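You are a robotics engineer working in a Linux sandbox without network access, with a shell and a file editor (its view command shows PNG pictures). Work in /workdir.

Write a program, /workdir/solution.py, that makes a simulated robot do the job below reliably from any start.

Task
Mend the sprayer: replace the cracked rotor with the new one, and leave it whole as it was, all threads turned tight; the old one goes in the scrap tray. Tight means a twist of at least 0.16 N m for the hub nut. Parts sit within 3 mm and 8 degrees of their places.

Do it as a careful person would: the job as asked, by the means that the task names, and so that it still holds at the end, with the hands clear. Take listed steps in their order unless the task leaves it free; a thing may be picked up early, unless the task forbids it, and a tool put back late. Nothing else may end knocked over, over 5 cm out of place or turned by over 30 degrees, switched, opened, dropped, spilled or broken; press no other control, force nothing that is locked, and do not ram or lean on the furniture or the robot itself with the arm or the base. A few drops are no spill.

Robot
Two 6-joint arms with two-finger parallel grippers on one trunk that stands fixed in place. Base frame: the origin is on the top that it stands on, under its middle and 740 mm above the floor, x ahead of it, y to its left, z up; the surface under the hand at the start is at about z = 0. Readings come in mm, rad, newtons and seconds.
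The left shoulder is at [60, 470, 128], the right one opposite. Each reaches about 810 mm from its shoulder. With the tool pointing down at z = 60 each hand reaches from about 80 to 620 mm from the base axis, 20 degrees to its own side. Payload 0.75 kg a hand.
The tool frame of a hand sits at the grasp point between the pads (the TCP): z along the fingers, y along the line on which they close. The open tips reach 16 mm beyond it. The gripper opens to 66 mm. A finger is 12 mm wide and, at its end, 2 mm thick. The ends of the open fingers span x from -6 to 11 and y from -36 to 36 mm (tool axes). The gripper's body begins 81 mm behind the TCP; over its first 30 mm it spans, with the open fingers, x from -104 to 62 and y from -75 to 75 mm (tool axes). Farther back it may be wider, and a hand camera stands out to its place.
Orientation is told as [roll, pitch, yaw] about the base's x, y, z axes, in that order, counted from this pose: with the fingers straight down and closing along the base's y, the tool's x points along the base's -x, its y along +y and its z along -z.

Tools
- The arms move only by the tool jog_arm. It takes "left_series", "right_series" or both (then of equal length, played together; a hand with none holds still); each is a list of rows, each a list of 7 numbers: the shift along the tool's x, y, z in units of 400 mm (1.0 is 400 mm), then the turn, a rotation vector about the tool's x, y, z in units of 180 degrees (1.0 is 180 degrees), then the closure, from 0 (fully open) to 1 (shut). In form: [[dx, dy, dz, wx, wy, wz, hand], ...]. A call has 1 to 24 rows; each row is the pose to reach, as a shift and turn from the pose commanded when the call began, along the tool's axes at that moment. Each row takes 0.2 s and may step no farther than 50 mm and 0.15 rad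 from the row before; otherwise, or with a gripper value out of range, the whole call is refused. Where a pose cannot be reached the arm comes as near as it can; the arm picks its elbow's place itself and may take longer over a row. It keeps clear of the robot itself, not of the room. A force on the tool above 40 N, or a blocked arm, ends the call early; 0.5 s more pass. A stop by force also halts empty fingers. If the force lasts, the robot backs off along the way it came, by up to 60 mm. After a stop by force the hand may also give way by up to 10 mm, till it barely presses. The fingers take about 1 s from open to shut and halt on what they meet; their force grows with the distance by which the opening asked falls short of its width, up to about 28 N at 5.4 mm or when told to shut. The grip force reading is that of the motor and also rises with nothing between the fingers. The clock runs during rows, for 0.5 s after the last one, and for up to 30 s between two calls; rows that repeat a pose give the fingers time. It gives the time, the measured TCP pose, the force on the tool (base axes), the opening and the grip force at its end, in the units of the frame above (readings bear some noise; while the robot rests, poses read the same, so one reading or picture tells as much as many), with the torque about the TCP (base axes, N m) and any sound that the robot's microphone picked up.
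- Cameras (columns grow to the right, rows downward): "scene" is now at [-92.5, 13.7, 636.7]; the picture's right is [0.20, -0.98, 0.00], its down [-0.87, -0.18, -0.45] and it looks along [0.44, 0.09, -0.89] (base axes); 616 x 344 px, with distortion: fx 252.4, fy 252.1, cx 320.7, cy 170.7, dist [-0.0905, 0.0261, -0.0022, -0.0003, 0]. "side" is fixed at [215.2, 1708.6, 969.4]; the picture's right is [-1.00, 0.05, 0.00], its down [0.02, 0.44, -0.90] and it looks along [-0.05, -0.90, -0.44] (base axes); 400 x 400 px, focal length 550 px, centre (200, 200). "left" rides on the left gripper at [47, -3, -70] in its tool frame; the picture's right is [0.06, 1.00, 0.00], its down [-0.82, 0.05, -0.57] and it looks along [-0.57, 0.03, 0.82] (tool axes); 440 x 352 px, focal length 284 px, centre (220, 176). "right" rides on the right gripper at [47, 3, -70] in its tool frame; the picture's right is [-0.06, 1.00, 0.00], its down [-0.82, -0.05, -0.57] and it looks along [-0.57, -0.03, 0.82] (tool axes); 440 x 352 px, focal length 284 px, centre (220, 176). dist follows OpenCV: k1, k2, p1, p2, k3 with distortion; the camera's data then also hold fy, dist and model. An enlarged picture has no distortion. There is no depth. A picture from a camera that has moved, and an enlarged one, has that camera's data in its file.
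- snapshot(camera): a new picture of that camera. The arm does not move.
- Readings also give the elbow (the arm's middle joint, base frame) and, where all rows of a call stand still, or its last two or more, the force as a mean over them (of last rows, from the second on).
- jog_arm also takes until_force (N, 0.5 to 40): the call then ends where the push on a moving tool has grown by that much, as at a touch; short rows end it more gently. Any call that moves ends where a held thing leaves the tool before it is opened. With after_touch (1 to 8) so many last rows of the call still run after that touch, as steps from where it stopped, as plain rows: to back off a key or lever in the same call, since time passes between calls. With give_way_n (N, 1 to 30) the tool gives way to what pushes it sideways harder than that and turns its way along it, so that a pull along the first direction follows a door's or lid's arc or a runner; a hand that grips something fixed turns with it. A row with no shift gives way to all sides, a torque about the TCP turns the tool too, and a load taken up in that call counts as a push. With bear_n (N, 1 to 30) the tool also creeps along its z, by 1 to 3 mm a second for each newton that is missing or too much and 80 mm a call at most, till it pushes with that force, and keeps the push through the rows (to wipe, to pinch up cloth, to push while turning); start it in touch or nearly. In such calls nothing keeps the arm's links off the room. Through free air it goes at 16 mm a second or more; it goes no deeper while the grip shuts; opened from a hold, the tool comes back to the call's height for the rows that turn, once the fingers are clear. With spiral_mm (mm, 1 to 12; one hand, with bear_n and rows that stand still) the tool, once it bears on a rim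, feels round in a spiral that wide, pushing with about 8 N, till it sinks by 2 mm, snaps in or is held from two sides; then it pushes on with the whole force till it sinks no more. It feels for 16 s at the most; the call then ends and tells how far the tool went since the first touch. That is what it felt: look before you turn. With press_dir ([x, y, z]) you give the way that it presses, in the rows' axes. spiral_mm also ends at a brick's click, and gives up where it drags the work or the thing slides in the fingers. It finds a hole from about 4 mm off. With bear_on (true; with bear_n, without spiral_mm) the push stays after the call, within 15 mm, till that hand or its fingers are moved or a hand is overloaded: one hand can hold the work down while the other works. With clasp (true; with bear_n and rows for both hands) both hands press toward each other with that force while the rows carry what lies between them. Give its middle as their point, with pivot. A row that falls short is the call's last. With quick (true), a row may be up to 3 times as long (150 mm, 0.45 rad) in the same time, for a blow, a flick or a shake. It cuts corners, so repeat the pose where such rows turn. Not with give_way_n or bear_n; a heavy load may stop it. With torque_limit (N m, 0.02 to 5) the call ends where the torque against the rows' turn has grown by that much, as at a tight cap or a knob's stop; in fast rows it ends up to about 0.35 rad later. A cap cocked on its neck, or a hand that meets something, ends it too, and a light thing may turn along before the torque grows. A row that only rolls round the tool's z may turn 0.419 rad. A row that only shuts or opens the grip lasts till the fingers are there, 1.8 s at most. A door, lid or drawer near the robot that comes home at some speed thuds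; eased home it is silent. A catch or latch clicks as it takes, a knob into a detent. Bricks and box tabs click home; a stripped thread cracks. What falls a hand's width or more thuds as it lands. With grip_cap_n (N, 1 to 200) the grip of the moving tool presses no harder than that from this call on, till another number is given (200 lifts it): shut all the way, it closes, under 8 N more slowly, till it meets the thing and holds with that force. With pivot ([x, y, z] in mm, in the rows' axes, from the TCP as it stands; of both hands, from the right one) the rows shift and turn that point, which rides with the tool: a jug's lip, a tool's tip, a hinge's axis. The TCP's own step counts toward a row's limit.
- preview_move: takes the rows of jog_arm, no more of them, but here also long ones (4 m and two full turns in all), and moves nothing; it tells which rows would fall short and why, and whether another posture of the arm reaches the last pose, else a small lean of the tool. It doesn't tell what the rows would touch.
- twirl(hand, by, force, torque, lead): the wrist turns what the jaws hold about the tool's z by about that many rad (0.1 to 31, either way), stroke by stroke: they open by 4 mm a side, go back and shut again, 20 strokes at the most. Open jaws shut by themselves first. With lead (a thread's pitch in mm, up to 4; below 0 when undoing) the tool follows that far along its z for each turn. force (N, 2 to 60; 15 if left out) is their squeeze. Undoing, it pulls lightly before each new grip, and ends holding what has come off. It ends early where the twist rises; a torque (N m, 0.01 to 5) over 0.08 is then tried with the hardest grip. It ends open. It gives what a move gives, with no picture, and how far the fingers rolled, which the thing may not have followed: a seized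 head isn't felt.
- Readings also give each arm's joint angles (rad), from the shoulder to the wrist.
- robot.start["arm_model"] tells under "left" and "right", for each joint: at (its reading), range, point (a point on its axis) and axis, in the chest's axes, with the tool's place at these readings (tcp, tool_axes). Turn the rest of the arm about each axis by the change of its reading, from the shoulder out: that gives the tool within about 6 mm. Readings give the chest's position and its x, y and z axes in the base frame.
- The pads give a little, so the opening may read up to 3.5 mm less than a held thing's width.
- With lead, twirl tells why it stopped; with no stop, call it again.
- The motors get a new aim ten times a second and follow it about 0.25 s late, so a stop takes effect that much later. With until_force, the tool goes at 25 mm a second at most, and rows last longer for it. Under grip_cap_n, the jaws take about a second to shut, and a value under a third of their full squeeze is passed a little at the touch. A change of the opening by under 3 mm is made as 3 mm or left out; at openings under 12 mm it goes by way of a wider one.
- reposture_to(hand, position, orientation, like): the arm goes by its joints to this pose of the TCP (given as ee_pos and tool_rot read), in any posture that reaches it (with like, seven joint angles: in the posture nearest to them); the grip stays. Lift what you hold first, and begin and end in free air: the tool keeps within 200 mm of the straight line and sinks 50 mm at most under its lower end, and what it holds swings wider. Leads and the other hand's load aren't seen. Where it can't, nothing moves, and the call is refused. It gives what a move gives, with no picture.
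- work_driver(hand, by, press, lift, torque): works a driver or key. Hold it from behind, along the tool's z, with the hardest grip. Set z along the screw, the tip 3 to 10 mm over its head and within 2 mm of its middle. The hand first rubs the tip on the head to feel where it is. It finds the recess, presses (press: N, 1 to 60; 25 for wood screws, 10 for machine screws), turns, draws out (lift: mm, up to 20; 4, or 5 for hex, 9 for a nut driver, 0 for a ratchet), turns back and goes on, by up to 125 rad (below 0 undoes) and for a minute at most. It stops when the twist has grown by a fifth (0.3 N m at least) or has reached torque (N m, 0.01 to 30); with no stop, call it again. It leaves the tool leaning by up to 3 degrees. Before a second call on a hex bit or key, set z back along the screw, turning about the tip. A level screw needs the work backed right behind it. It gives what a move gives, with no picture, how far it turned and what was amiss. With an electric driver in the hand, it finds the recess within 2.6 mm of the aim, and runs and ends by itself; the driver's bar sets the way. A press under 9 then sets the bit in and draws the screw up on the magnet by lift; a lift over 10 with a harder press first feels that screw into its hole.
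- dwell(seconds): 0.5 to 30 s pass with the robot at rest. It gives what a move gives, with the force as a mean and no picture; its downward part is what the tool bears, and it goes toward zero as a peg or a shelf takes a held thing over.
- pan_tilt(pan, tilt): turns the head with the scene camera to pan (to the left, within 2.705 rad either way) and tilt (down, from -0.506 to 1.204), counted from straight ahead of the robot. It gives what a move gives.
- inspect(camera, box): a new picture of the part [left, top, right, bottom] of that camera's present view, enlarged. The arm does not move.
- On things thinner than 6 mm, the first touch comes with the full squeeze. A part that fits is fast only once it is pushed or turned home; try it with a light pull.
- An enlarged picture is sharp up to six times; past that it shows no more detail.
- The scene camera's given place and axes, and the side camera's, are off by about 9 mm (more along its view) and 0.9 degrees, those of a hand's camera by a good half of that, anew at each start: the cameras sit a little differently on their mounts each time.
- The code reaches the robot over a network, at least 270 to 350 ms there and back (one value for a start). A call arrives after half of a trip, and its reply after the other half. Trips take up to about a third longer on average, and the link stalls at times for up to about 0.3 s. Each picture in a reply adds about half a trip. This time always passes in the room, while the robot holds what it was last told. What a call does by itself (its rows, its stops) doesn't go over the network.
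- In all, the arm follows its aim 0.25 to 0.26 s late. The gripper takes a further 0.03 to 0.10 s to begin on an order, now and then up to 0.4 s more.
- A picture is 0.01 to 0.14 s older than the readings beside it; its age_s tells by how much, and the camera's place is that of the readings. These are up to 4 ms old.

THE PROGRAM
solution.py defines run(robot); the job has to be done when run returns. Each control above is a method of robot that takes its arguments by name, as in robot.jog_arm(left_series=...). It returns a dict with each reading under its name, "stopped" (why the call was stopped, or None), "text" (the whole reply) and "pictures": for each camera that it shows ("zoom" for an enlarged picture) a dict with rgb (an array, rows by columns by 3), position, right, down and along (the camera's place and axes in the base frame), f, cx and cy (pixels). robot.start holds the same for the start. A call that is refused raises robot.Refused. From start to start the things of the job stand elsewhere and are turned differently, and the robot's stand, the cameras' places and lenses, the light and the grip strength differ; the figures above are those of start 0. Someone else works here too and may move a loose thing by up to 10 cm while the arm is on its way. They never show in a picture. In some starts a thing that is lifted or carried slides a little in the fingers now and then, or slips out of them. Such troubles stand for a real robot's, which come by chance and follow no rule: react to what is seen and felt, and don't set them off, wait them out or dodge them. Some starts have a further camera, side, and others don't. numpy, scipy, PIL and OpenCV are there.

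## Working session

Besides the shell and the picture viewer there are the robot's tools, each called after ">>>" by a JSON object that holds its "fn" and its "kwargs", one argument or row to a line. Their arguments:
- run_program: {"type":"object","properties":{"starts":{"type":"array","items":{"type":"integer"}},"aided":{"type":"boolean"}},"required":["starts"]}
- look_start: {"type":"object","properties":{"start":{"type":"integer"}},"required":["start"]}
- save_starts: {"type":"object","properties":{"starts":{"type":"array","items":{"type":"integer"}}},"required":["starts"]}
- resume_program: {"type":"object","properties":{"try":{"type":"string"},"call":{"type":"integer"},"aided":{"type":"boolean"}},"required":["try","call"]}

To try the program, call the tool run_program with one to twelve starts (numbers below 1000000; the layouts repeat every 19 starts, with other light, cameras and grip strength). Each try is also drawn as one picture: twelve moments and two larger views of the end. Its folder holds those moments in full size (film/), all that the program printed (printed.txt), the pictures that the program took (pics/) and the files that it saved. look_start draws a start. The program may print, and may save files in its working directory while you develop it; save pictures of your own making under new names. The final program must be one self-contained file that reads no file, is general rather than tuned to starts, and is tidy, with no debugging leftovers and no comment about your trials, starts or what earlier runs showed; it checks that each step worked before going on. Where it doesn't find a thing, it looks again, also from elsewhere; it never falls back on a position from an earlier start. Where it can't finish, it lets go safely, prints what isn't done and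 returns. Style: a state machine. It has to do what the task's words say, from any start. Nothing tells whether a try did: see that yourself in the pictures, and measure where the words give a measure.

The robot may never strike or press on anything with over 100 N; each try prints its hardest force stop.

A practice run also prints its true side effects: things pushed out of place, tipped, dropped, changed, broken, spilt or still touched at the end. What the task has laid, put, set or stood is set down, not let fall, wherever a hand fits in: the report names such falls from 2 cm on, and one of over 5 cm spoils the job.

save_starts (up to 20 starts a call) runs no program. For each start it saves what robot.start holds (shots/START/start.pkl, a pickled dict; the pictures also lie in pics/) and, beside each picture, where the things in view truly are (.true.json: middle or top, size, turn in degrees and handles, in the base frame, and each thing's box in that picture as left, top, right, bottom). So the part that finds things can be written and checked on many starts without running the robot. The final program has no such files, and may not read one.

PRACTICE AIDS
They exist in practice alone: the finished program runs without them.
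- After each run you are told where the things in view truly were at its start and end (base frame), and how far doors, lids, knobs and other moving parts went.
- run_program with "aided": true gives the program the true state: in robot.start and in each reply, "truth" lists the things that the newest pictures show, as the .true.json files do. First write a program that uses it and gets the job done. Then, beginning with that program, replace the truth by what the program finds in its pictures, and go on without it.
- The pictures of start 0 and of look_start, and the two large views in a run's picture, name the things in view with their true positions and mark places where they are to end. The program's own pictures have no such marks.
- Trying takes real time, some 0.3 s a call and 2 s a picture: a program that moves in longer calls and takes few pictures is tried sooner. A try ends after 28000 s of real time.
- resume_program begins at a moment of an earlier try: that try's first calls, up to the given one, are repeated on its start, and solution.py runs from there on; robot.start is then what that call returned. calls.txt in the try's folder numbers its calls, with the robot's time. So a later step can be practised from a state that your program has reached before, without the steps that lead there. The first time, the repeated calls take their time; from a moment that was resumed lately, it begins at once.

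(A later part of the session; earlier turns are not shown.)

```bash
cd /workdir; cat src/p2.py
```

```text
# ---------------------------------------------------------------- seeing

def camera_pose(picture):
    return Pose(picture['position'], frame(picture['right'], picture['down'], picture['along']))


class View:
    """A hand camera's picture, with the readings that go with it and the camera's pose in the work frame."""

    def __init__(self, picture, arm):
        self.rgb = picture['rgb']
        self.K = np.array([[picture['f'], 0, picture['cx'] - 0.5], [0, picture['f'], picture['cy'] - 0.5], [0, 0, 1]])
        self.reading, self.joints, self.opening = arm.reading, arm.joints, arm.opening
        self.mount = arm.reading.inv() @ camera_pose(picture)
        self.arm = arm
        self.camera = arm.camera_of(self)
        self.size = np.array(self.rgb.shape[1::-1])

    def project(self, points, camera=None):
        seen = (camera or self.camera).inv().apply(np.atleast_2d(points)) @ self.K.T
        return seen[:, :2] / np.maximum(seen[:, 2:], 1.0)

    def rays(self, pixels, camera=None):
        return np.c_[pixels, np.ones(len(pixels))] @ np.linalg.inv(self.K).T @ (camera or self.camera).R.T

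    def ground(self, pixels, z, camera=None):
        """Where these pixels meet the level plane at height z."""
        camera = camera or self.camera
        rays = self.rays(pixels, camera)
        return camera.p + rays * ((z - camera.p[2]) / np.minimum(rays[:, 2:], -1e-3))

    def plan(self, image, corner, cell, count, flags=cv2.INTER_LINEAR):
        """The image as seen from above, on a square of the level plane through corner."""
        plane = np.c_[(cell, 0, 0), (0, cell, 0), corner - self.camera.p]
        return cv2.warpPerspective(image.astype(np.float32), self.K @ self.camera.R.T @ plane, (count, count),
                                   flags=flags | cv2.WARP_INVERSE_MAP)

    def sample(self, mask, pixels):
        """The mask at these pixels, false outside the picture."""
        spot = np.round(np.clip(pixels, -1, self.size)).astype(int)
        return np.pad(mask, (0, 1))[spot[:, 1], spot[:, 0]]

    def clear(self, covers=()):
        """The pixels that are hidden neither by a finger nor by one of these (part, pose) pairs."""
        hidden = np.zeros(self.rgb.shape[:2], np.uint8)
        for part, pose in covers:
            hidden[silhouette(self, part, pose)] = 1
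        edges = finger_edges(self.opening + (0.0 if self.opening > 65 else 0.8), 60)
        for finger in (edges[:3], edges[3:]):
            corners = self.project([point for edge in finger for point in edge[:2]], self.arm.mount_of(self))
            cv2.fillConvexPoly(hidden, cv2.convexHull(np.round(corners).astype(np.int32)), 1)
        reach = int(round(self.K[0, 0] / 70))
        return cv2.dilate(hidden, np.ones((2 * reach + 1,) * 2, np.uint8)) == 0

    def chroma(self):
        """Red over green, blue over green and brightness."""
        smooth = cv2.GaussianBlur(self.rgb.astype(np.float32), (0, 0), 0.9) + 6
        return smooth[..., 0] / smooth[..., 1], smooth[..., 2] / smooth[..., 1], smooth.mean(2)

    def mask(self, colour):
        red, blue, light = self.chroma()
        red, blue, light = (value / scale for value, scale in zip((red, blue, light), self.arm.balance))
        neutral = (red > np.where(light > 1.1, 0.95, 0.9)) & (red < 1.3) & (blue > 0.72) & (blue < 1.15)
        mask = {'table': (red < np.where(light > 1.1, 0.95, 0.89)) & (blue > 0.7) & (blue < 1.07) & (light > 0.22),
                'blue': (blue > 1.07) & (red < 0.98) & (light > 0.07),
                'red': red > 1.75,
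                'yellow': (blue < 0.7) & (red > 0.98) & (red < 1.4) & (light > 0.25),
                'warm': (blue < 0.74) & (red > 1.0) & (red < 1.75),
                'white': neutral & (light > 0.6),
                'dark': (neutral & (light < 0.85)) | ((light < 0.3) & (red > 0.8) & (red < 1.4))}[colour]
        size = 5 if colour in ('dark', 'white') else 2 if colour == 'red' else 3
        mask = cv2.morphologyEx(mask.astype(np.uint8), cv2.MORPH_OPEN, np.ones((size, size), np.uint8))
        return cv2.morphologyEx(mask, cv2.MORPH_CLOSE, np.ones((7, 7) if colour == 'blue' else (1, 1), np.uint8)) > 0


def colour_balance(views):
    """This camera's colour cast and brightness, taken from the table top."""
    samples = []
    for view in views:
        red, blue, light = view.chroma()
        table = (red < 0.92) & (blue > 0.7) & (blue < 1.1) & (light > 40) & view.clear()
        samples.append(np.c_[red[table], blue[table], light[table]])
    samples = np.vstack(samples)
    if len(samples) < 5000:
        raise Trouble('the table top is not in view')
    return np.median(samples, axis=0) / (0.76, 0.9, 1.0)


def edge_normal(view, edge, mount):
    """The ends of a finger edge in the picture and the normal that points away from the finger."""
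    first, last = view.project(edge[:2], mount)
    along = (last - first) / np.linalg.norm(last - first)
    return first, last, -edge[2] * np.array([along[1], -along[0]])


def find_fingers(views):
    """Pixels on each edge of the open fingers, which stay dark while the background changes."""
    view = views[0]
    grey = np.mean([np.log(each.rgb.mean(2) + 25) for each in views], axis=0)
    grey = cv2.GaussianBlur(grey, (0, 0), 0.7)
    edges, shares = finger_edges(view.opening), np.linspace(0.15, 0.85, 12)[:, None]

    def rise(pixels, normal, reach):
        inner, outer = (map_coordinates(grey, np.moveaxis((pixels + k * normal)[..., ::-1], -1, 0),
                                        order=1, mode='nearest') for k in (-reach, reach))
        return outer - inner

    shifts = np.array(list(itertools.product(np.arange(-11, 11.1, 0.8), np.arange(-8, 8.1, 0.8), range(-15, 16))))
    score = np.zeros(len(shifts))
    for edge in edges:
        normal = edge_normal(view, edge, view.mount)[2]
        points = edge[0] + shares[::2] * (edge[1] - edge[0]) - shifts[:, None]
        pixels = view.project(points.reshape(-1, 3), view.mount)
        score += np.minimum(rise(pixels, normal, 2.5), 0.6).reshape(len(shifts), -1).sum(1)
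    mount, offsets, found = view.mount.shifted(shifts[score.argmax()]), np.arange(-4, 4.01, 0.1), []
    for edge in edges:
        first, last, normal = edge_normal(view, edge, mount)
        pixels = (first + shares * (last - first))[:, None] + offsets[:, None] * normal
        steps = rise(pixels, normal, 0.7)
        found.append((edge, pixels[np.arange(len(pixels)), steps.argmax(1)][steps.max(1) > 0.08]))
    return found


def dots_in_ring(ring):
    return 6 * ring + (ring >= 12)


def find_dots(view, centre):
    """The pixels of small dark dots on the plane of the filter disc."""
    scale, half = 3.0, 115
    corner, count = centre - (half, half, 0), int(2 * half * scale)
    grey = np.log(np.maximum(view.plan(view.rgb.mean(2), corner, 1 / scale, count, cv2.INTER_CUBIC), 0) + 8)
    inside = view.plan(np.ones(view.rgb.shape[:2]), corner, 1 / scale, count) > 0.99
    inside = cv2.erode(inside.astype(np.uint8), np.ones((17, 17), np.uint8), borderValue=0) > 0
    fine = cv2.GaussianBlur(grey, (0, 0), 0.7 * scale)
    pit = cv2.GaussianBlur(grey, (0, 0), 1.6 * scale) - fine
    y, x = np.nonzero((pit == cv2.dilate(pit, np.ones((7, 7), np.uint8))) & (pit > 0.04) & inside)
    circle = np.round(2.3 * scale * np.exp(1j * np.arange(12) * TURN / 12))
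    around = fine[y[:, None] + circle.imag.astype(int), x[:, None] + circle.real.astype(int)] - fine[y, x][:, None]
    keep = (around.min(1) > 0.07) & (around.min(1) > 0.4 * around.max(1))
    x, y = x[keep], y[keep]
    if len(x) < 8:
        return np.zeros((0, 2))
    dx = 0.5 * (pit[y, x - 1] - pit[y, x + 1]) / (pit[y, x - 1] - 2 * pit[y, x] + pit[y, x + 1] - 1e-9)
    dy = 0.5 * (pit[y - 1, x] - pit[y + 1, x]) / (pit[y - 1, x] - 2 * pit[y, x] + pit[y + 1, x] - 1e-9)
    dots = corner + np.c_[x + dx, y + dy, np.zeros(len(x))] / scale
    return view.project(dots[cKDTree(dots).query(dots, k=3)[0][:, 2] < 7.5])


def fit_disc(view, disc, doubt):
    """The camera pose that puts the dots on the disc.

    Doubt is how far off the view's camera may be, in steps of two degrees; from three on, the disc may have any turn.
    """
    pixels = find_dots(view, disc.p)
    if len(pixels) < 50:
        return None

    def flat(camera):
        return disc.inv().apply(view.ground(pixels, disc.p[2], camera))[:, :2]

    def moved(camera, change):
        return camera.turned(change[:3] / 75, disc.p).shifted(change[3:])

    def refine(camera, misfit, **options):
        change = least_squares(lambda c: np.r_[misfit(flat(moved(camera, c))), 0.03 * c], np.zeros(6),
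                               max_nfev=12, **options).x
        return moved(camera, change)

    grid = np.fft.fftfreq(256, 1 / 256)
    radius = np.hypot(grid[:, None], grid)
    dotted = (radius > DOT_PITCH * (DOT_RINGS[0] - 0.5)) & (radius < DOT_PITCH * (DOT_RINGS[-1] + 0.5))
    rings = np.fft.rfft2(np.where(dotted, np.cos(TURN * radius / DOT_PITCH), -0.5))
    tilts, reach, guesses = np.radians(2.0) * np.arange(-doubt, doubt + 1), 12 + 8 * doubt, []
    for tilt in itertools.product(tilts, tilts, [0]):
        camera = view.camera.turned(tilt, disc.p)
        for scale in 1 + 0.025 * np.arange(-doubt - 1, doubt + 2):
            cells = np.clip(np.round(flat(camera) * scale + 128), 0, 255).astype(int)
            image = np.zeros((256, 256))
            image[cells[:, 0], cells[:, 1]] = 1
            score = np.fft.irfft2(np.fft.rfft2(image) * rings)[128 - reach:129 + reach, 128 - reach:129 + reach]
            shift = np.array([*np.unravel_index(score.argmax(), score.shape), reach]) - reach
            guesses.append((score.max(), Pose(disc.p + scale * (camera.p - disc.p) - disc.R @ shift, camera.R)))
    model = np.concatenate([DOT_PITCH * k * np.exp(1j * np.arange(dots_in_ring(k)) * TURN / dots_in_ring(k))
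                            for k in DOT_RINGS])
    model = cKDTree(np.c_[model.real, model.imag])
    turns = np.radians(np.arange(-180, 180, 0.25) if doubt > 2 else np.arange(-20, 20, 0.25))
    for _, camera in sorted(guesses, key=lambda guess: -guess[0])[:6]:
        for slack in (0.6, 0.4, 0.25):
            ring = np.clip(np.round(np.linalg.norm(flat(camera), axis=1) / DOT_PITCH), DOT_RINGS[0], DOT_RINGS[-1])
            camera = refine(camera, lambda dots: np.linalg.norm(dots, axis=1) - ring * DOT_PITCH,
                            loss='cauchy', f_scale=slack)
        angles = np.arctan2(*flat(camera).T[::-1])
        turn = turns[np.cos(dots_in_ring(ring) * (angles + turns[:, None])).sum(1).argmax()]
        camera = camera.turned(UP * turn, disc.p)
        for slack in (1.5, 0.8, 0.5):
            gap, match = model.query(flat(camera))
            camera = refine(camera, lambda dots: (dots - model.data[match])[gap < slack].ravel())
        if (model.query(flat(camera))[0] < 0.5).sum() > 0.9 * len(pixels):
            return camera
    return None


def border(view, mask, clear):
    """The pixels on the edge of a mask, away from what is hidden, and the normals that point out of it."""
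    contours = cv2.findContours(mask.astype(np.uint8), cv2.RETR_LIST, cv2.CHAIN_APPROX_NONE)[0]
    points = np.vstack([np.zeros((0, 2), int)] + [contour[:, 0] for contour in contours if len(contour) > 20])
    points = points[(points > 4).all(1) & (points < view.size - 5).all(1) & view.sample(clear, points)]
    slope = np.gradient(cv2.GaussianBlur(mask.astype(np.float32), (0, 0), 1.8))
    normals = -np.stack(slope[::-1], axis=-1)[points[:, 1], points[:, 0]]
    normals /= np.linalg.norm(normals, axis=1, keepdims=True) + 1e-9
    return points + 0.5 * normals, normals


def steepest(view, points, normals, reach):
    """The strongest change of colour along each normal, where there is one."""
    offsets = np.arange(-reach - 0.75, reach + 0.76, 0.25)
    across = (points[:, None] + offsets[:, None] * normals[:, None])[..., ::-1].transpose(2, 0, 1)
    smooth = np.sqrt(cv2.GaussianBlur(view.rgb.astype(np.float32), (0, 0), 0.7) + 20)
    colours = np.stack([map_coordinates(smooth[..., k], across, order=1, mode='nearest') for k in range(3)], axis=-1)
    steps = np.linalg.norm(colours[:, 6:] - colours[:, :-6], axis=2)
    return (points + offsets[steps.argmax(1) + 3, None] * normals)[steps.max(1) > 0.5]


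def outside(view, pixels, part, pose):
    """How far these pixels lie outside the part's silhouette, in pixels."""
    camera = pose.inv() @ view.camera
    rays = view.rays(pixels, camera)
    depth = (np.array(part.levels) - camera.p[2]) / np.where(abs(rays[:, 2:]) < 1e-3, 1e-3, rays[:, 2:])
    distance = part.sections(camera.p[0] + depth * rays[:, :1], camera.p[1] + depth * rays[:, 1:2])
    return np.where(depth > 1, distance * view.K[0, 0] / np.maximum(depth, 1), 1e3).min(1)


def silhouette(view, part, pose):
    """The mask of the part at this pose."""
    corners = pose.apply(list(itertools.product(*[(-h, h) for h in part.half], (0, part.levels[-1]))))
    in_front = view.camera.inv().apply(corners)[:, 2].min() > 5
    box = view.project(corners) if in_front else np.array([(0, 0), view.size])
    low, high = (np.clip(corner, 0, view.size).astype(int) for corner in (box.min(0) - 6, box.max(0) + 6))
    mask = np.zeros(view.size[::-1], bool)
    if (high - low > 6).all():
        count = (high - low) // 3
        centres = [first + (np.arange(n) + 0.5) * (last - first) / n - 0.5 for first, last, n in zip(low, high, count)]
        gaps = outside(view, np.stack(np.meshgrid(*centres), axis=-1).reshape(-1, 2), part, pose)
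        mask[low[1]:high[1], low[0]:high[0]] = cv2.resize(np.clip(gaps, -6, 6).reshape(count[::-1]), tuple(high - low)) < 0
    return mask


# The shares of the outline that lies on an edge, of the silhouette that has the part's colour and of the same
# just outside it; play is how far the part could shift without leaving those edges.
Sighting = namedtuple('Sighting', 'pose edged fill spill play')


def fit_part(view, part, guess, doubt, covers=()):
    """Fit the part's silhouette to the picture; doubt holds the guess's errors along and about the part's axes."""
    mask, clear = view.mask(part.colour), view.clear(covers)
    middle, doubt = Pose(UP * part.levels[-1] / 2), np.array(doubt, float)
    per_mm = view.K[0, 0] / np.linalg.norm(guess.p - view.camera.p)

    def placed(change):
        return guess @ middle @ Pose(change[:3] * doubt[:3], rotation(change[3:] * doubt[3:])) @ middle.inv()

    def refine(change, pixels, slack):
        def misfit(trial):
            gaps = outside(view, pixels, part, placed(trial)) / slack
            return np.r_[gaps / np.sqrt(1 + gaps ** 2) * max(0.7, slack / 3), trial]

        pixels = pixels[abs(outside(view, pixels, part, placed(change))) < 2.5 * slack][::2]
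        return least_squares(misfit, change, max_nfev=12, ftol=1e-4).x if len(pixels) > 10 else change

    def polish(change):
        for reach, slack in ((4, 2.0), (2.5, 1.0), (2, 0.8)):
            change = refine(change, steepest(view, *border(view, silhouette(view, part, placed(change)), clear), reach), slack)
        pose = placed(change)
        shape = silhouette(view, part, pose)
        points, normals = border(view, shape, clear)
        edges = steepest(view, points, normals, 3.5)
        edges = edges[abs(outside(view, edges, part, pose)) < 1.2]
        pulls = np.array([np.clip(outside(view, edges, part, pose.shifted(step))
                                  - outside(view, edges, part, pose.shifted(-step)), -20, 20) for step in np.eye(3)[:2]])
        play = 10 / np.sqrt(np.linalg.eigvalsh(pulls @ pulls.T)[0] + 0.01)
        around = distance_transform_edt(~shape)
        body, rim = shape & clear, (around > 2) & (around < 7) & clear
        return Sighting(pose, len(edges) / max(len(points), 40), mask[body].sum() / max(body.sum(), 1),
                        mask[rim].sum() / max(rim.sum(), 1), play)

    edge, change = border(view, mask, clear)[0], np.zeros(6)
    for slack in sorted({max(6.0, doubt[0] * per_mm), max(6.0, 4 * per_mm), max(3.0, 1.5 * per_mm)}, reverse=True):
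        change = refine(change, edge, slack)
    sighting = polish(change)
    return sighting if sighting.edged > 0.85 else max(sighting, polish(np.zeros(6)), key=lambda each: each.edged)


def footprints(view, part, around, reach, covers, count=3):
    """The most likely level poses of the part within reach of a point, by its colour and footprint."""
    cell, margin = (2.0 if part.half[0] < 50 else 4.0), part.half[0] + 12
    size = 2 * int((reach + margin) / cell) + 1
    corner = around + (-(size // 2) * cell, -(size // 2) * cell, 0.6 * part.levels[-1])
    evidence = view.plan((2.0 * view.mask(part.colour) - 1) * view.clear(covers), corner, cell, size)
    axis = np.arange(-int(margin / cell), int(margin / cell) + 1) * cell
    spots = axis + 1j * axis[:, None]
    headings = np.radians(np.arange(0, 180, 3)) if is_long(part) else np.zeros(1)
    scores = []
    for heading in headings:
        local = (spots * np.exp(-1j * heading))[..., None]
        gap = part.sections(local.real, local.imag).min(-1)
        inner, rim = gap < 0, (gap > 3) & (gap < 12)
        scores.append(cv2.filter2D(evidence, -1, (inner / inner.sum() - 0.5 * rim / rim.sum()).astype(np.float32),
                                   borderType=cv2.BORDER_CONSTANT))
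    best, which, poses = np.max(scores, axis=0), np.argmax(scores, axis=0), []
    rows, columns = np.indices(best.shape)
    best[np.hypot(rows - size // 2, columns - size // 2) * cell > reach] = -1
    while len(poses) < count and best.max() > 0.2:
        row, column = np.unravel_index(best.argmax(), best.shape)
        poses.append(upright((corner[0] + column * cell, corner[1] + row * cell, around[2]),
                             headings[which[row, column]]))
        best[np.hypot(rows - row, columns - column) * cell < part.half[1] + 10] = -1
    return poses


def slid_poses(view, part, pose, tool, covers, count=4):
    """The poses to which a held part has most likely slid, by its colour in the picture."""
    pixels = np.moveaxis(np.indices(view.size // 8), 0, -1).reshape(-1, 2) * 8 + 4
    evidence = view.sample(view.clear(covers), pixels) * (2 * view.sample(view.mask(part.colour), pixels) - 1)
    turns, grip = (0, -0.15, 0.15, -0.3, 0.3), tool.apply((0, 0, PAD_Z))
    poses = [pose.turned(pose.R[:, 2] * spin).shifted(tool.R[:, 0] * ahead - UP * down).turned(tool.R[:, 1] * tilt, grip)
             for ahead, down, tilt, spin in itertools.product((0, -6, 6, -12, 12), (0, 4, 8, 12, 16), turns,
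                                                              turns if is_long(part) else [0])]
    return sorted(poses, key=lambda each: -evidence[outside(view, pixels, part, each) < 0].sum())[:count]


def ring_spots(view):
    """Where the red ring may be, the spots with most wood and yellow around them first."""
    _, _, stats, centres = cv2.connectedComponentsWithStats((view.mask('red') & view.clear()).astype(np.uint8))
    spots = view.ground(centres[1:][stats[1:, cv2.CC_STAT_AREA] >= 8], RING.seat + 5)
    spots[:, 2] = DISC_Z
    warmth = np.array([view.plan(view.mask('warm'), spot - (130, 130, 0), 4.0, 65).mean() for spot in spots])
    return [spots[i] for i in np.argsort(-warmth)[:3] if warmth[i] > 0.05]
```

```bash
cd /workdir; cat src/p3.py
```

```text
# ---------------------------------------------------------------- moving

STILL = ((0, 0, 0), (0, 0, 0))


class Chain:
    """The kinematics of one arm."""

    def __init__(self, start, side):
        model = start['arm_model'][side]
        chest = Pose(start['chest position'], frame(*start['chest axes']))
        self.used = [i for i, (low, high) in enumerate(model['range']) if high > low]
        self.at = np.array(model['at'])[self.used]
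        self.low, self.high = np.array(model['range'])[self.used].T
        self.points = chest.apply(np.array(model['point'])[self.used])
        self.axes = np.array(model['axis'])[self.used] @ chest.R.T
        self.axes /= np.linalg.norm(self.axes, axis=1, keepdims=True)
        self.tool = chest @ Pose(model['tcp'], frame(*model['tool_axes']))

    def forward(self, joints, with_jacobian=False):
        link, axes, points = Pose(), [], []
        for axis, point, turn in zip(self.axes, self.points, rotation(self.axes * (joints - self.at)[:, None])):
            axes.append(link.R @ axis)
            points.append(link.apply(point))
            link = link @ Pose(point - turn @ point, turn)
        tool = link @ self.tool
        if with_jacobian:
            return tool, np.hstack([np.cross(axes, tool.p - np.array(points)) / 200, axes]).T
        return tool

    def inverse(self, goal, joints):
        for _ in range(30):
            tool, jacobian = self.forward(joints, True)
            error = np.r_[(goal.p - tool.p) / 200, rotvec(goal.R @ tool.R.T)]
            if abs(error).max() < 1e-4:
                return joints
            step = np.linalg.solve(jacobian.T @ jacobian + 1e-5 * np.eye(6), jacobian.T @ error)
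            joints = joints + step * min(1, 0.4 / abs(step).max())
        return None


class Arm:
    """One arm with its camera. It learns the errors of its joint readings and of its camera's mount."""

    # Joint offsets, shift and turn of the camera on its mount, shift and turn of the disc from where it first seemed.
    ERRORS = np.r_[[0.03] * 6, 3.0, 3.0, 4.5, [0.006] * 3, 30.0, 30.0, 4.0, 0.1]

    def __init__(self, robot, side):
        self.robot, self.side = robot, side
        self.chain = Chain(robot.start, side)
        self.shoulder = self.chain.points[1]
        self.outward, self.sense = np.sign(self.shoulder[1]), np.sign(self.chain.axes[0, 2])
        self.inward = -self.outward * np.pi / 2
        self.errors, self.nudge, self.balance = np.zeros(len(self.ERRORS)), Pose(), np.array([1.0, 1.0, 120.0])
        self.open_view, self.fingers, self.first_disc, self.disc_fits = None, [], Pose(), []
        self.closure, self.part, self.hold, self.held_width = 0.0, None, None, 0.0
        self.note(robot.start)
        self.mount = self.reading.inv() @ camera_pose(robot.start['pictures'][side])

    def note(self, reply):
        side = self.side
        self.reading = Pose(reply[side + '_ee_pos'], Rotation.from_euler('xyz', reply[side + '_tool_rot']).as_matrix() @ FLIP)
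        self.joints = np.array(reply[side + '_joint angles'])[self.chain.used]
        self.opening = reply[side + '_opening']
        self.force, self.moment = np.array(reply[side + '_ft_force']), np.array(reply[side + '_moment'])
        self.stopped = reply.get('stopped')
        self.refresh()

    def refresh(self):
        self.pose = self.nudge @ self.corrected(self, self.errors)

    def corrected(self, state, errors):
        bend = self.chain.forward(state.joints + errors[:6]) @ self.chain.forward(state.joints).inv()
        return bend @ state.reading

    def mount_of(self, view, errors=None):
        errors = self.errors if errors is None else errors
        return view.mount.turned(errors[9:12], CAMERA).shifted(errors[6:9])

    def camera_of(self, view):
        return self.nudge @ self.corrected(view, self.errors) @ self.mount_of(view)

    def look(self):
        """A new picture, taken once the arm is at rest; with a nearly straight elbow it sways for a while."""
        at_rest = self.joints[2] > 0.55
        for _ in range(4):
            if not at_rest:
                self.note(self.robot.dwell(seconds=1.5))
            picture = self.robot.snapshot(camera=self.side)['pictures'][self.side]
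            before, self.reading = self.reading, camera_pose(picture) @ self.mount.inv()
            at_rest = np.linalg.norm(self.reading.p - before.p) < 2.8
            if at_rest:
                break
        self.refresh()
        return View(picture, self)

    def zoom(self, view, point, radius):
        """A new picture of the part of the present view that shows a sphere around a point."""
        share = radius * view.K[0, 0] / np.linalg.norm(point - view.camera.p) / (view.size[1] / 2)
        half = view.size / 2 * min(share, 1)
        middle = np.clip(view.project(point)[0], half, view.size - half)
        box = [int(value) for value in (*(middle - half), *(middle + half))]
        return View(self.robot.inspect(camera=self.side, box=box)['pictures']['zoom'], self)

    def disc(self, errors=None):
        """Where the disc lies for this arm."""
        errors = self.errors if errors is None else errors
        return self.first_disc.shifted(errors[12:15]).turned(UP * errors[15])

    def calibrate(self):
        """Find the errors that best explain the finger edges and all sights of the disc."""
        def misfit(scaled):
            errors, gaps = scaled * self.ERRORS, [scaled]
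            mount = self.mount_of(self.open_view, errors)
            for edge, pixels in self.fingers:
                first, _, normal = edge_normal(self.open_view, edge, mount)
                gaps.append(np.arcsinh((pixels - first) @ normal) / 1.2)
            for view, seen in self.disc_fits:
                error = self.disc(errors).inv() @ self.corrected(view, errors) @ self.mount_of(view, errors) @ seen
                gaps += [error.p / 0.7, rotvec(error.R) / 0.005]
            return np.concatenate(gaps)

        self.errors = least_squares(misfit, self.errors / self.ERRORS, max_nfev=20).x * self.ERRORS
        self.refresh()

    def anchor(self, nudge):
        """Set the step from this arm's own frame to the work frame."""
        self.nudge = Pose(nudge.p, frame(*nudge.R.T))
        self.refresh()

    def solve(self, goal, joints=None):
        """The joint readings for a pose in the work frame, near the given ones; None if out of reach."""
        joints = self.joints if joints is None else joints
        rest = self.reading.inv() @ self.chain.forward(self.joints)
        found = self.chain.inverse(self.nudge.inv() @ goal @ rest, joints + self.errors[:6])
        if found is None:
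            return None
        found = found - self.errors[:6]
        low, high = self.chain.low + (0.04, 0.04, 0.16, 0.04, 0.04, 0.04), self.chain.high - 0.04
        within = (found > np.minimum(low, self.joints - 0.02)) & (found < np.maximum(high, self.joints + 0.02))
        return found if within.all() else None

    def posture(self, goal):
        """The joint readings for a pose anywhere, with the elbow up; None if out of reach."""
        bearing = np.arctan2(*(goal.p - self.shoulder)[1::-1])
        return self.solve(goal, np.array([self.sense * bearing, 0.3, 1.5, 0, 1.3, self.sense * wrap(bearing - goal.heading)]))

    def at_ease(self, goal):
        """Whether the arm reaches this pose with some bend left in the elbow and some roll in the wrist."""
        joints = self.posture(goal)
        return joints is not None and joints[2] > 0.38 and abs(joints[-1]) < 2.85

    def trace(self, legs):
        """The joint readings along legs of (start, goal, turn); None if some pose is out of reach."""
        joints, traced = self.joints, []
        for leg in legs:
            traced.append([])
            for p, R in zip(*line(*leg)):
                before, joints = joints, self.solve(Pose(p, R), joints)
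                if joints is None:
                    return None
                traced[-1] += list(np.linspace(before, joints, int(abs(joints - before)[2] / 0.14) + 2)[1:])
        return traced

    def send(self, steps, **options):
        """Run rows of (shift, turn) in the tool's axes."""
        rows = [[float(value) for value in (*np.divide(shift, 400), *np.divide(turn, np.pi), self.closure)]
                for shift, turn in steps]
        self.note(self.robot.jog_arm(**{self.side + '_series': rows}, **options))

    def follow(self, traced):
        origin = self.chain.forward(self.joints)
        for leg in traced:
            for first in range(0, len(leg), 22):
                poses = [self.chain.forward(joints) for joints in leg[first:first + 22]]
                steps = [origin.inv() @ pose for pose in poses]
                self.send([(step.p, rotvec(step.R)) for step in steps])
                origin = poses[-1]
                self.check_hold()
                if self.stopped:
                    raise Trouble('the %s arm was stopped: %s' % (self.side, self.stopped))

    def shift(self, shift, turn=(0, 0, 0), step=10.0, **options):
        """A short straight move, given in the work frame's axes."""
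        shift, turn = np.array(shift, float) @ self.pose.R, np.array(turn, float) @ self.pose.R
        count = int(min(np.ceil(max(np.linalg.norm(shift) / step, np.linalg.norm(turn) / 0.1, 1)), 24))
        self.send([(shift * i / count, turn * i / count) for i in range(1, count + 1)], **options)

    def toward(self, goal, gain=1.0, **options):
        self.shift(gain * (goal.p - self.pose.p), gain * rotvec(goal.R @ self.pose.R.T), **options)

    def settle(self, goal, across, along):
        """Work off what sag and friction leave between the tool and the goal, unless it rests on something."""
        for _ in range(6):
            gap, turn = goal.p - self.pose.p, np.linalg.norm(rotvec(goal.R @ self.pose.R.T))
            if span(gap) < across and abs(gap[2]) < along and turn < 0.025 or self.force[2] > 8:
                return
            before, guard = self.pose.p, {'until_force': 18} if np.linalg.norm(gap) > 8 else {}
            self.toward(goal.at_height(before[2]) if abs(gap[2]) < along else goal, 0.75, **guard)
            self.check_hold()
            if guard and np.linalg.norm(self.pose.p - before) < 1.5:
                return

    def roll(self, angle, step=0.4, rest=0, **options):
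        count = int(np.ceil(abs(angle) / step))
        self.send([((0, 0, 0), (0, 0, angle * min(i + 1, count) / count)) for i in range(count + rest)], **options)

    def press(self, force, rows, **options):
        """Creep along a force, given in the work frame's axes, till the tool bears it."""
        size = float(np.linalg.norm(force))
        self.send([STILL] * rows, bear_n=size, press_dir=(force @ self.pose.R / size).tolist(), **options)

    def grip(self, closure):
        self.closure = closure
        self.send([STILL] * 2)

    def release(self, closure=0.0):
        self.part = self.hold = None
        self.grip(closure)

    @property
    def load(self):
        """The pose of the held part."""
        return self.pose @ self.hold

    @property
    def lost_hold(self):
        return self.part is not None and self.opening < self.held_width - 14

    def check_hold(self):
        if self.lost_hold:
            raise Trouble('the %s slipped out of the %s hand' % (self.part.name, self.side))

    @property
    def load_height(self):
        """The height of the held part's lower end."""
        return self.load.apply(spine(self.part))[:, 2].min()

    def points(self):
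        """Points on the hand and, with room for a slide, under what it holds, in the tool frame."""
        if not self.part:
            return HAND_POINTS
        length, width = self.part.half
        corners = [(x, y, -8) for x in np.linspace(-length, length, 2 + length // 12) for y in (-width, width)]
        return np.vstack([HAND_POINTS, self.hold.apply(corners)])


def moves(leg):
    start, goal, _ = leg
    return np.linalg.norm(goal.p - start.p) > 0.5 or start.R is not goal.R


class Room:
    """How high things may stand on each spot of the table: lines of sight to the table top carve the space."""

    CELL, CORNER, SHAPE = 10.0, np.array([-300.0, -700.0]), (120, 140)
    TALL, LOW, FOOT = 280.0, 35.0, 110.0

    def __init__(self):
        self.spots = self.CORNER + np.moveaxis(np.indices(self.SHAPE), 0, -1) * self.CELL
        self.carved = np.full(self.SHAPE, self.TALL)
        self.mast = np.where(self.distance((0, 0)) < 40, 700.0, 0.0)
        self.views, self.sprayer, self.sprayer_top = [], None, NUT.seat + NUT.levels[-1]
        self.update()

    def distance(self, point):
        return distances(self.spots, point)

    def rebuild(self):
        self.carved[:] = self.TALL
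        for view in self.views:
            if view.arm.disc_fits:
                view.camera = view.arm.camera_of(view)
                self.carve(view)
        self.update()

    def learn(self, view):
        self.carve(view)
        self.update()

    def carve(self, view):
        free = ((view.mask('table') | view.mask('blue')) & view.clear()).astype(np.uint8)
        free = cv2.erode(free, np.ones((5, 5), np.uint8)) > 0
        flat = self.spots.reshape(-1, 2)
        for z in np.arange(0, min(self.TALL, view.camera.p[2] - 60), 10.0):
            seen = view.sample(free, view.project(np.c_[flat, np.full(len(flat), z)])).reshape(self.SHAPE)
            self.carved[seen] = np.minimum(self.carved[seen], z)

    def update(self):
        heights = self.carved.copy()
        if self.sprayer:
            local = abs((self.spots - self.sprayer.p[:2]) @ self.sprayer.R[:2, :2])
            radius = self.distance(self.sprayer.p)
            heights[radius < 135] = np.minimum(heights[radius < 135], DISC_Z + 5)
            heights[(local[..., 0] < 135) & (local[..., 1] < 22)] = RING.seat
            heights[radius < 22] = self.sprayer_top
        self.heights = maximum_filter(np.maximum(heights, self.mast), size=5)

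    def set_sprayer_top(self, height):
        self.sprayer_top = height
        self.update()

    def occupy(self, point, radius):
        spots = self.distance(point) < radius
        self.carved[spots] = np.maximum(self.carved[spots], self.LOW)
        self.update()

    def cells(self, points):
        cells = np.clip(np.round((points[..., :2] - self.CORNER) / self.CELL), 0, np.array(self.SHAPE) - 1).astype(int)
        return cells[..., 0], cells[..., 1]

    def intrusion(self, points, floor=LOW, margin=16):
        """How deep these points reach into what may stand there; the last axis but one is a body."""
        return np.clip((np.maximum(self.heights[self.cells(points)], floor) + margin - points[..., 2]).max(-1, initial=0), 0, 100)

    def crowding(self, arm, tool, opening=FULL_OPENING):
        """A cost for how far the hand at this pose reaches into the sprayer, its own foot and what may stand there."""
        fingers, body = tool.apply(finger_points(opening)), tool.apply(HAND_POINTS[HAND_POINTS[:, 2] < -30])
        radius = distances(fingers, self.sprayer.p)
        in_sprayer = max(np.minimum(reach + 3 - radius, top + 2 - fingers[:, 2]).max()
                         for reach, top in ((TUB_RADIUS, DISC_Z), (SPINDLE.half[0], STUD_TOP)))
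        in_foot = self.FOOT - distances(tool.apply(RAIL_POINTS), arm.shoulder).min()
        tips = fingers[(fingers[:, 2] < self.LOW) & (radius > 150)]
        body = body[distances(body, arm.shoulder) > self.FOOT + 25]
        return (30 * max(in_sprayer, 0) + 10 * max(in_foot, 0) + self.intrusion(body, 0, 6)
                + np.clip(self.carved[self.cells(tips)] - tips[:, 2], 0, 20).sum() / 12)

    def route(self, arm, goal):
        """Joint readings along the lowest short way to the goal that keeps hand and load clear."""
        start, body, ways = arm.pose, arm.points(), []
        shortest = wrap(goal.heading - start.heading)
        end = arm.posture(goal)
        if end is None:
            raise Trouble('the %s arm cannot reach that far' % arm.side)
        swing, *_, roll = end - arm.joints
        turn = shortest + TURN * np.round((arm.sense * (swing - roll) - shortest) / TURN)
        around = (start.p + goal.p) / 2 + [(x, y, 0) for x, y in itertools.product(range(-180, 181, 45), repeat=2)]
        for height, stop in itertools.product((0, 90, 125, 160, 195, 250, 325), [None, start.p, goal.p, *around]):
            if 0 < height <= min(start.p[2], goal.p[2]):
                continue
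            first, last = (pose.at_height(max(pose.p[2], height)) for pose in (start, goal))
            stops = [] if stop is None else [Pose((*stop[:2], pose.p[2]), pose.R) for pose in (first, last)]
            poses = [start, first, *stops, last, goal]
            legs = [(a, b, turn if i == len(poses) // 2 - 1 else 0.0) for i, (a, b) in enumerate(zip(poses, poses[1:]))]
            ways.append((sum(np.linalg.norm(leg[1].p - leg[0].p) + 30 for leg in filter(moves, legs)), legs))
        best, least = None, np.inf
        for length, legs in sorted(ways, key=lambda way: way[0]):
            if length >= least:
                break
            # The first and the last leg are vertical, and so meet nothing.
            cost = length + 20 * sum(self.intrusion(p[:, None] + body @ R.transpose(0, 2, 1)).sum()
                                     for p, R in (line(*leg) for leg in filter(moves, legs[1:-1])))
            traced = arm.trace(filter(moves, legs)) if cost < least else None
            if traced is not None:
                best, least = traced, cost
        if best is None:
            raise Trouble('the %s arm finds no way there' % arm.side)
        return best

    def travel(self, arm, goal):
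        arm.follow(self.route(arm, goal))

    def open_space(self):
        """The distance of each spot from the nearest one that is not bare table."""
        return distance_transform_edt(self.carved == 0) * self.CELL
```

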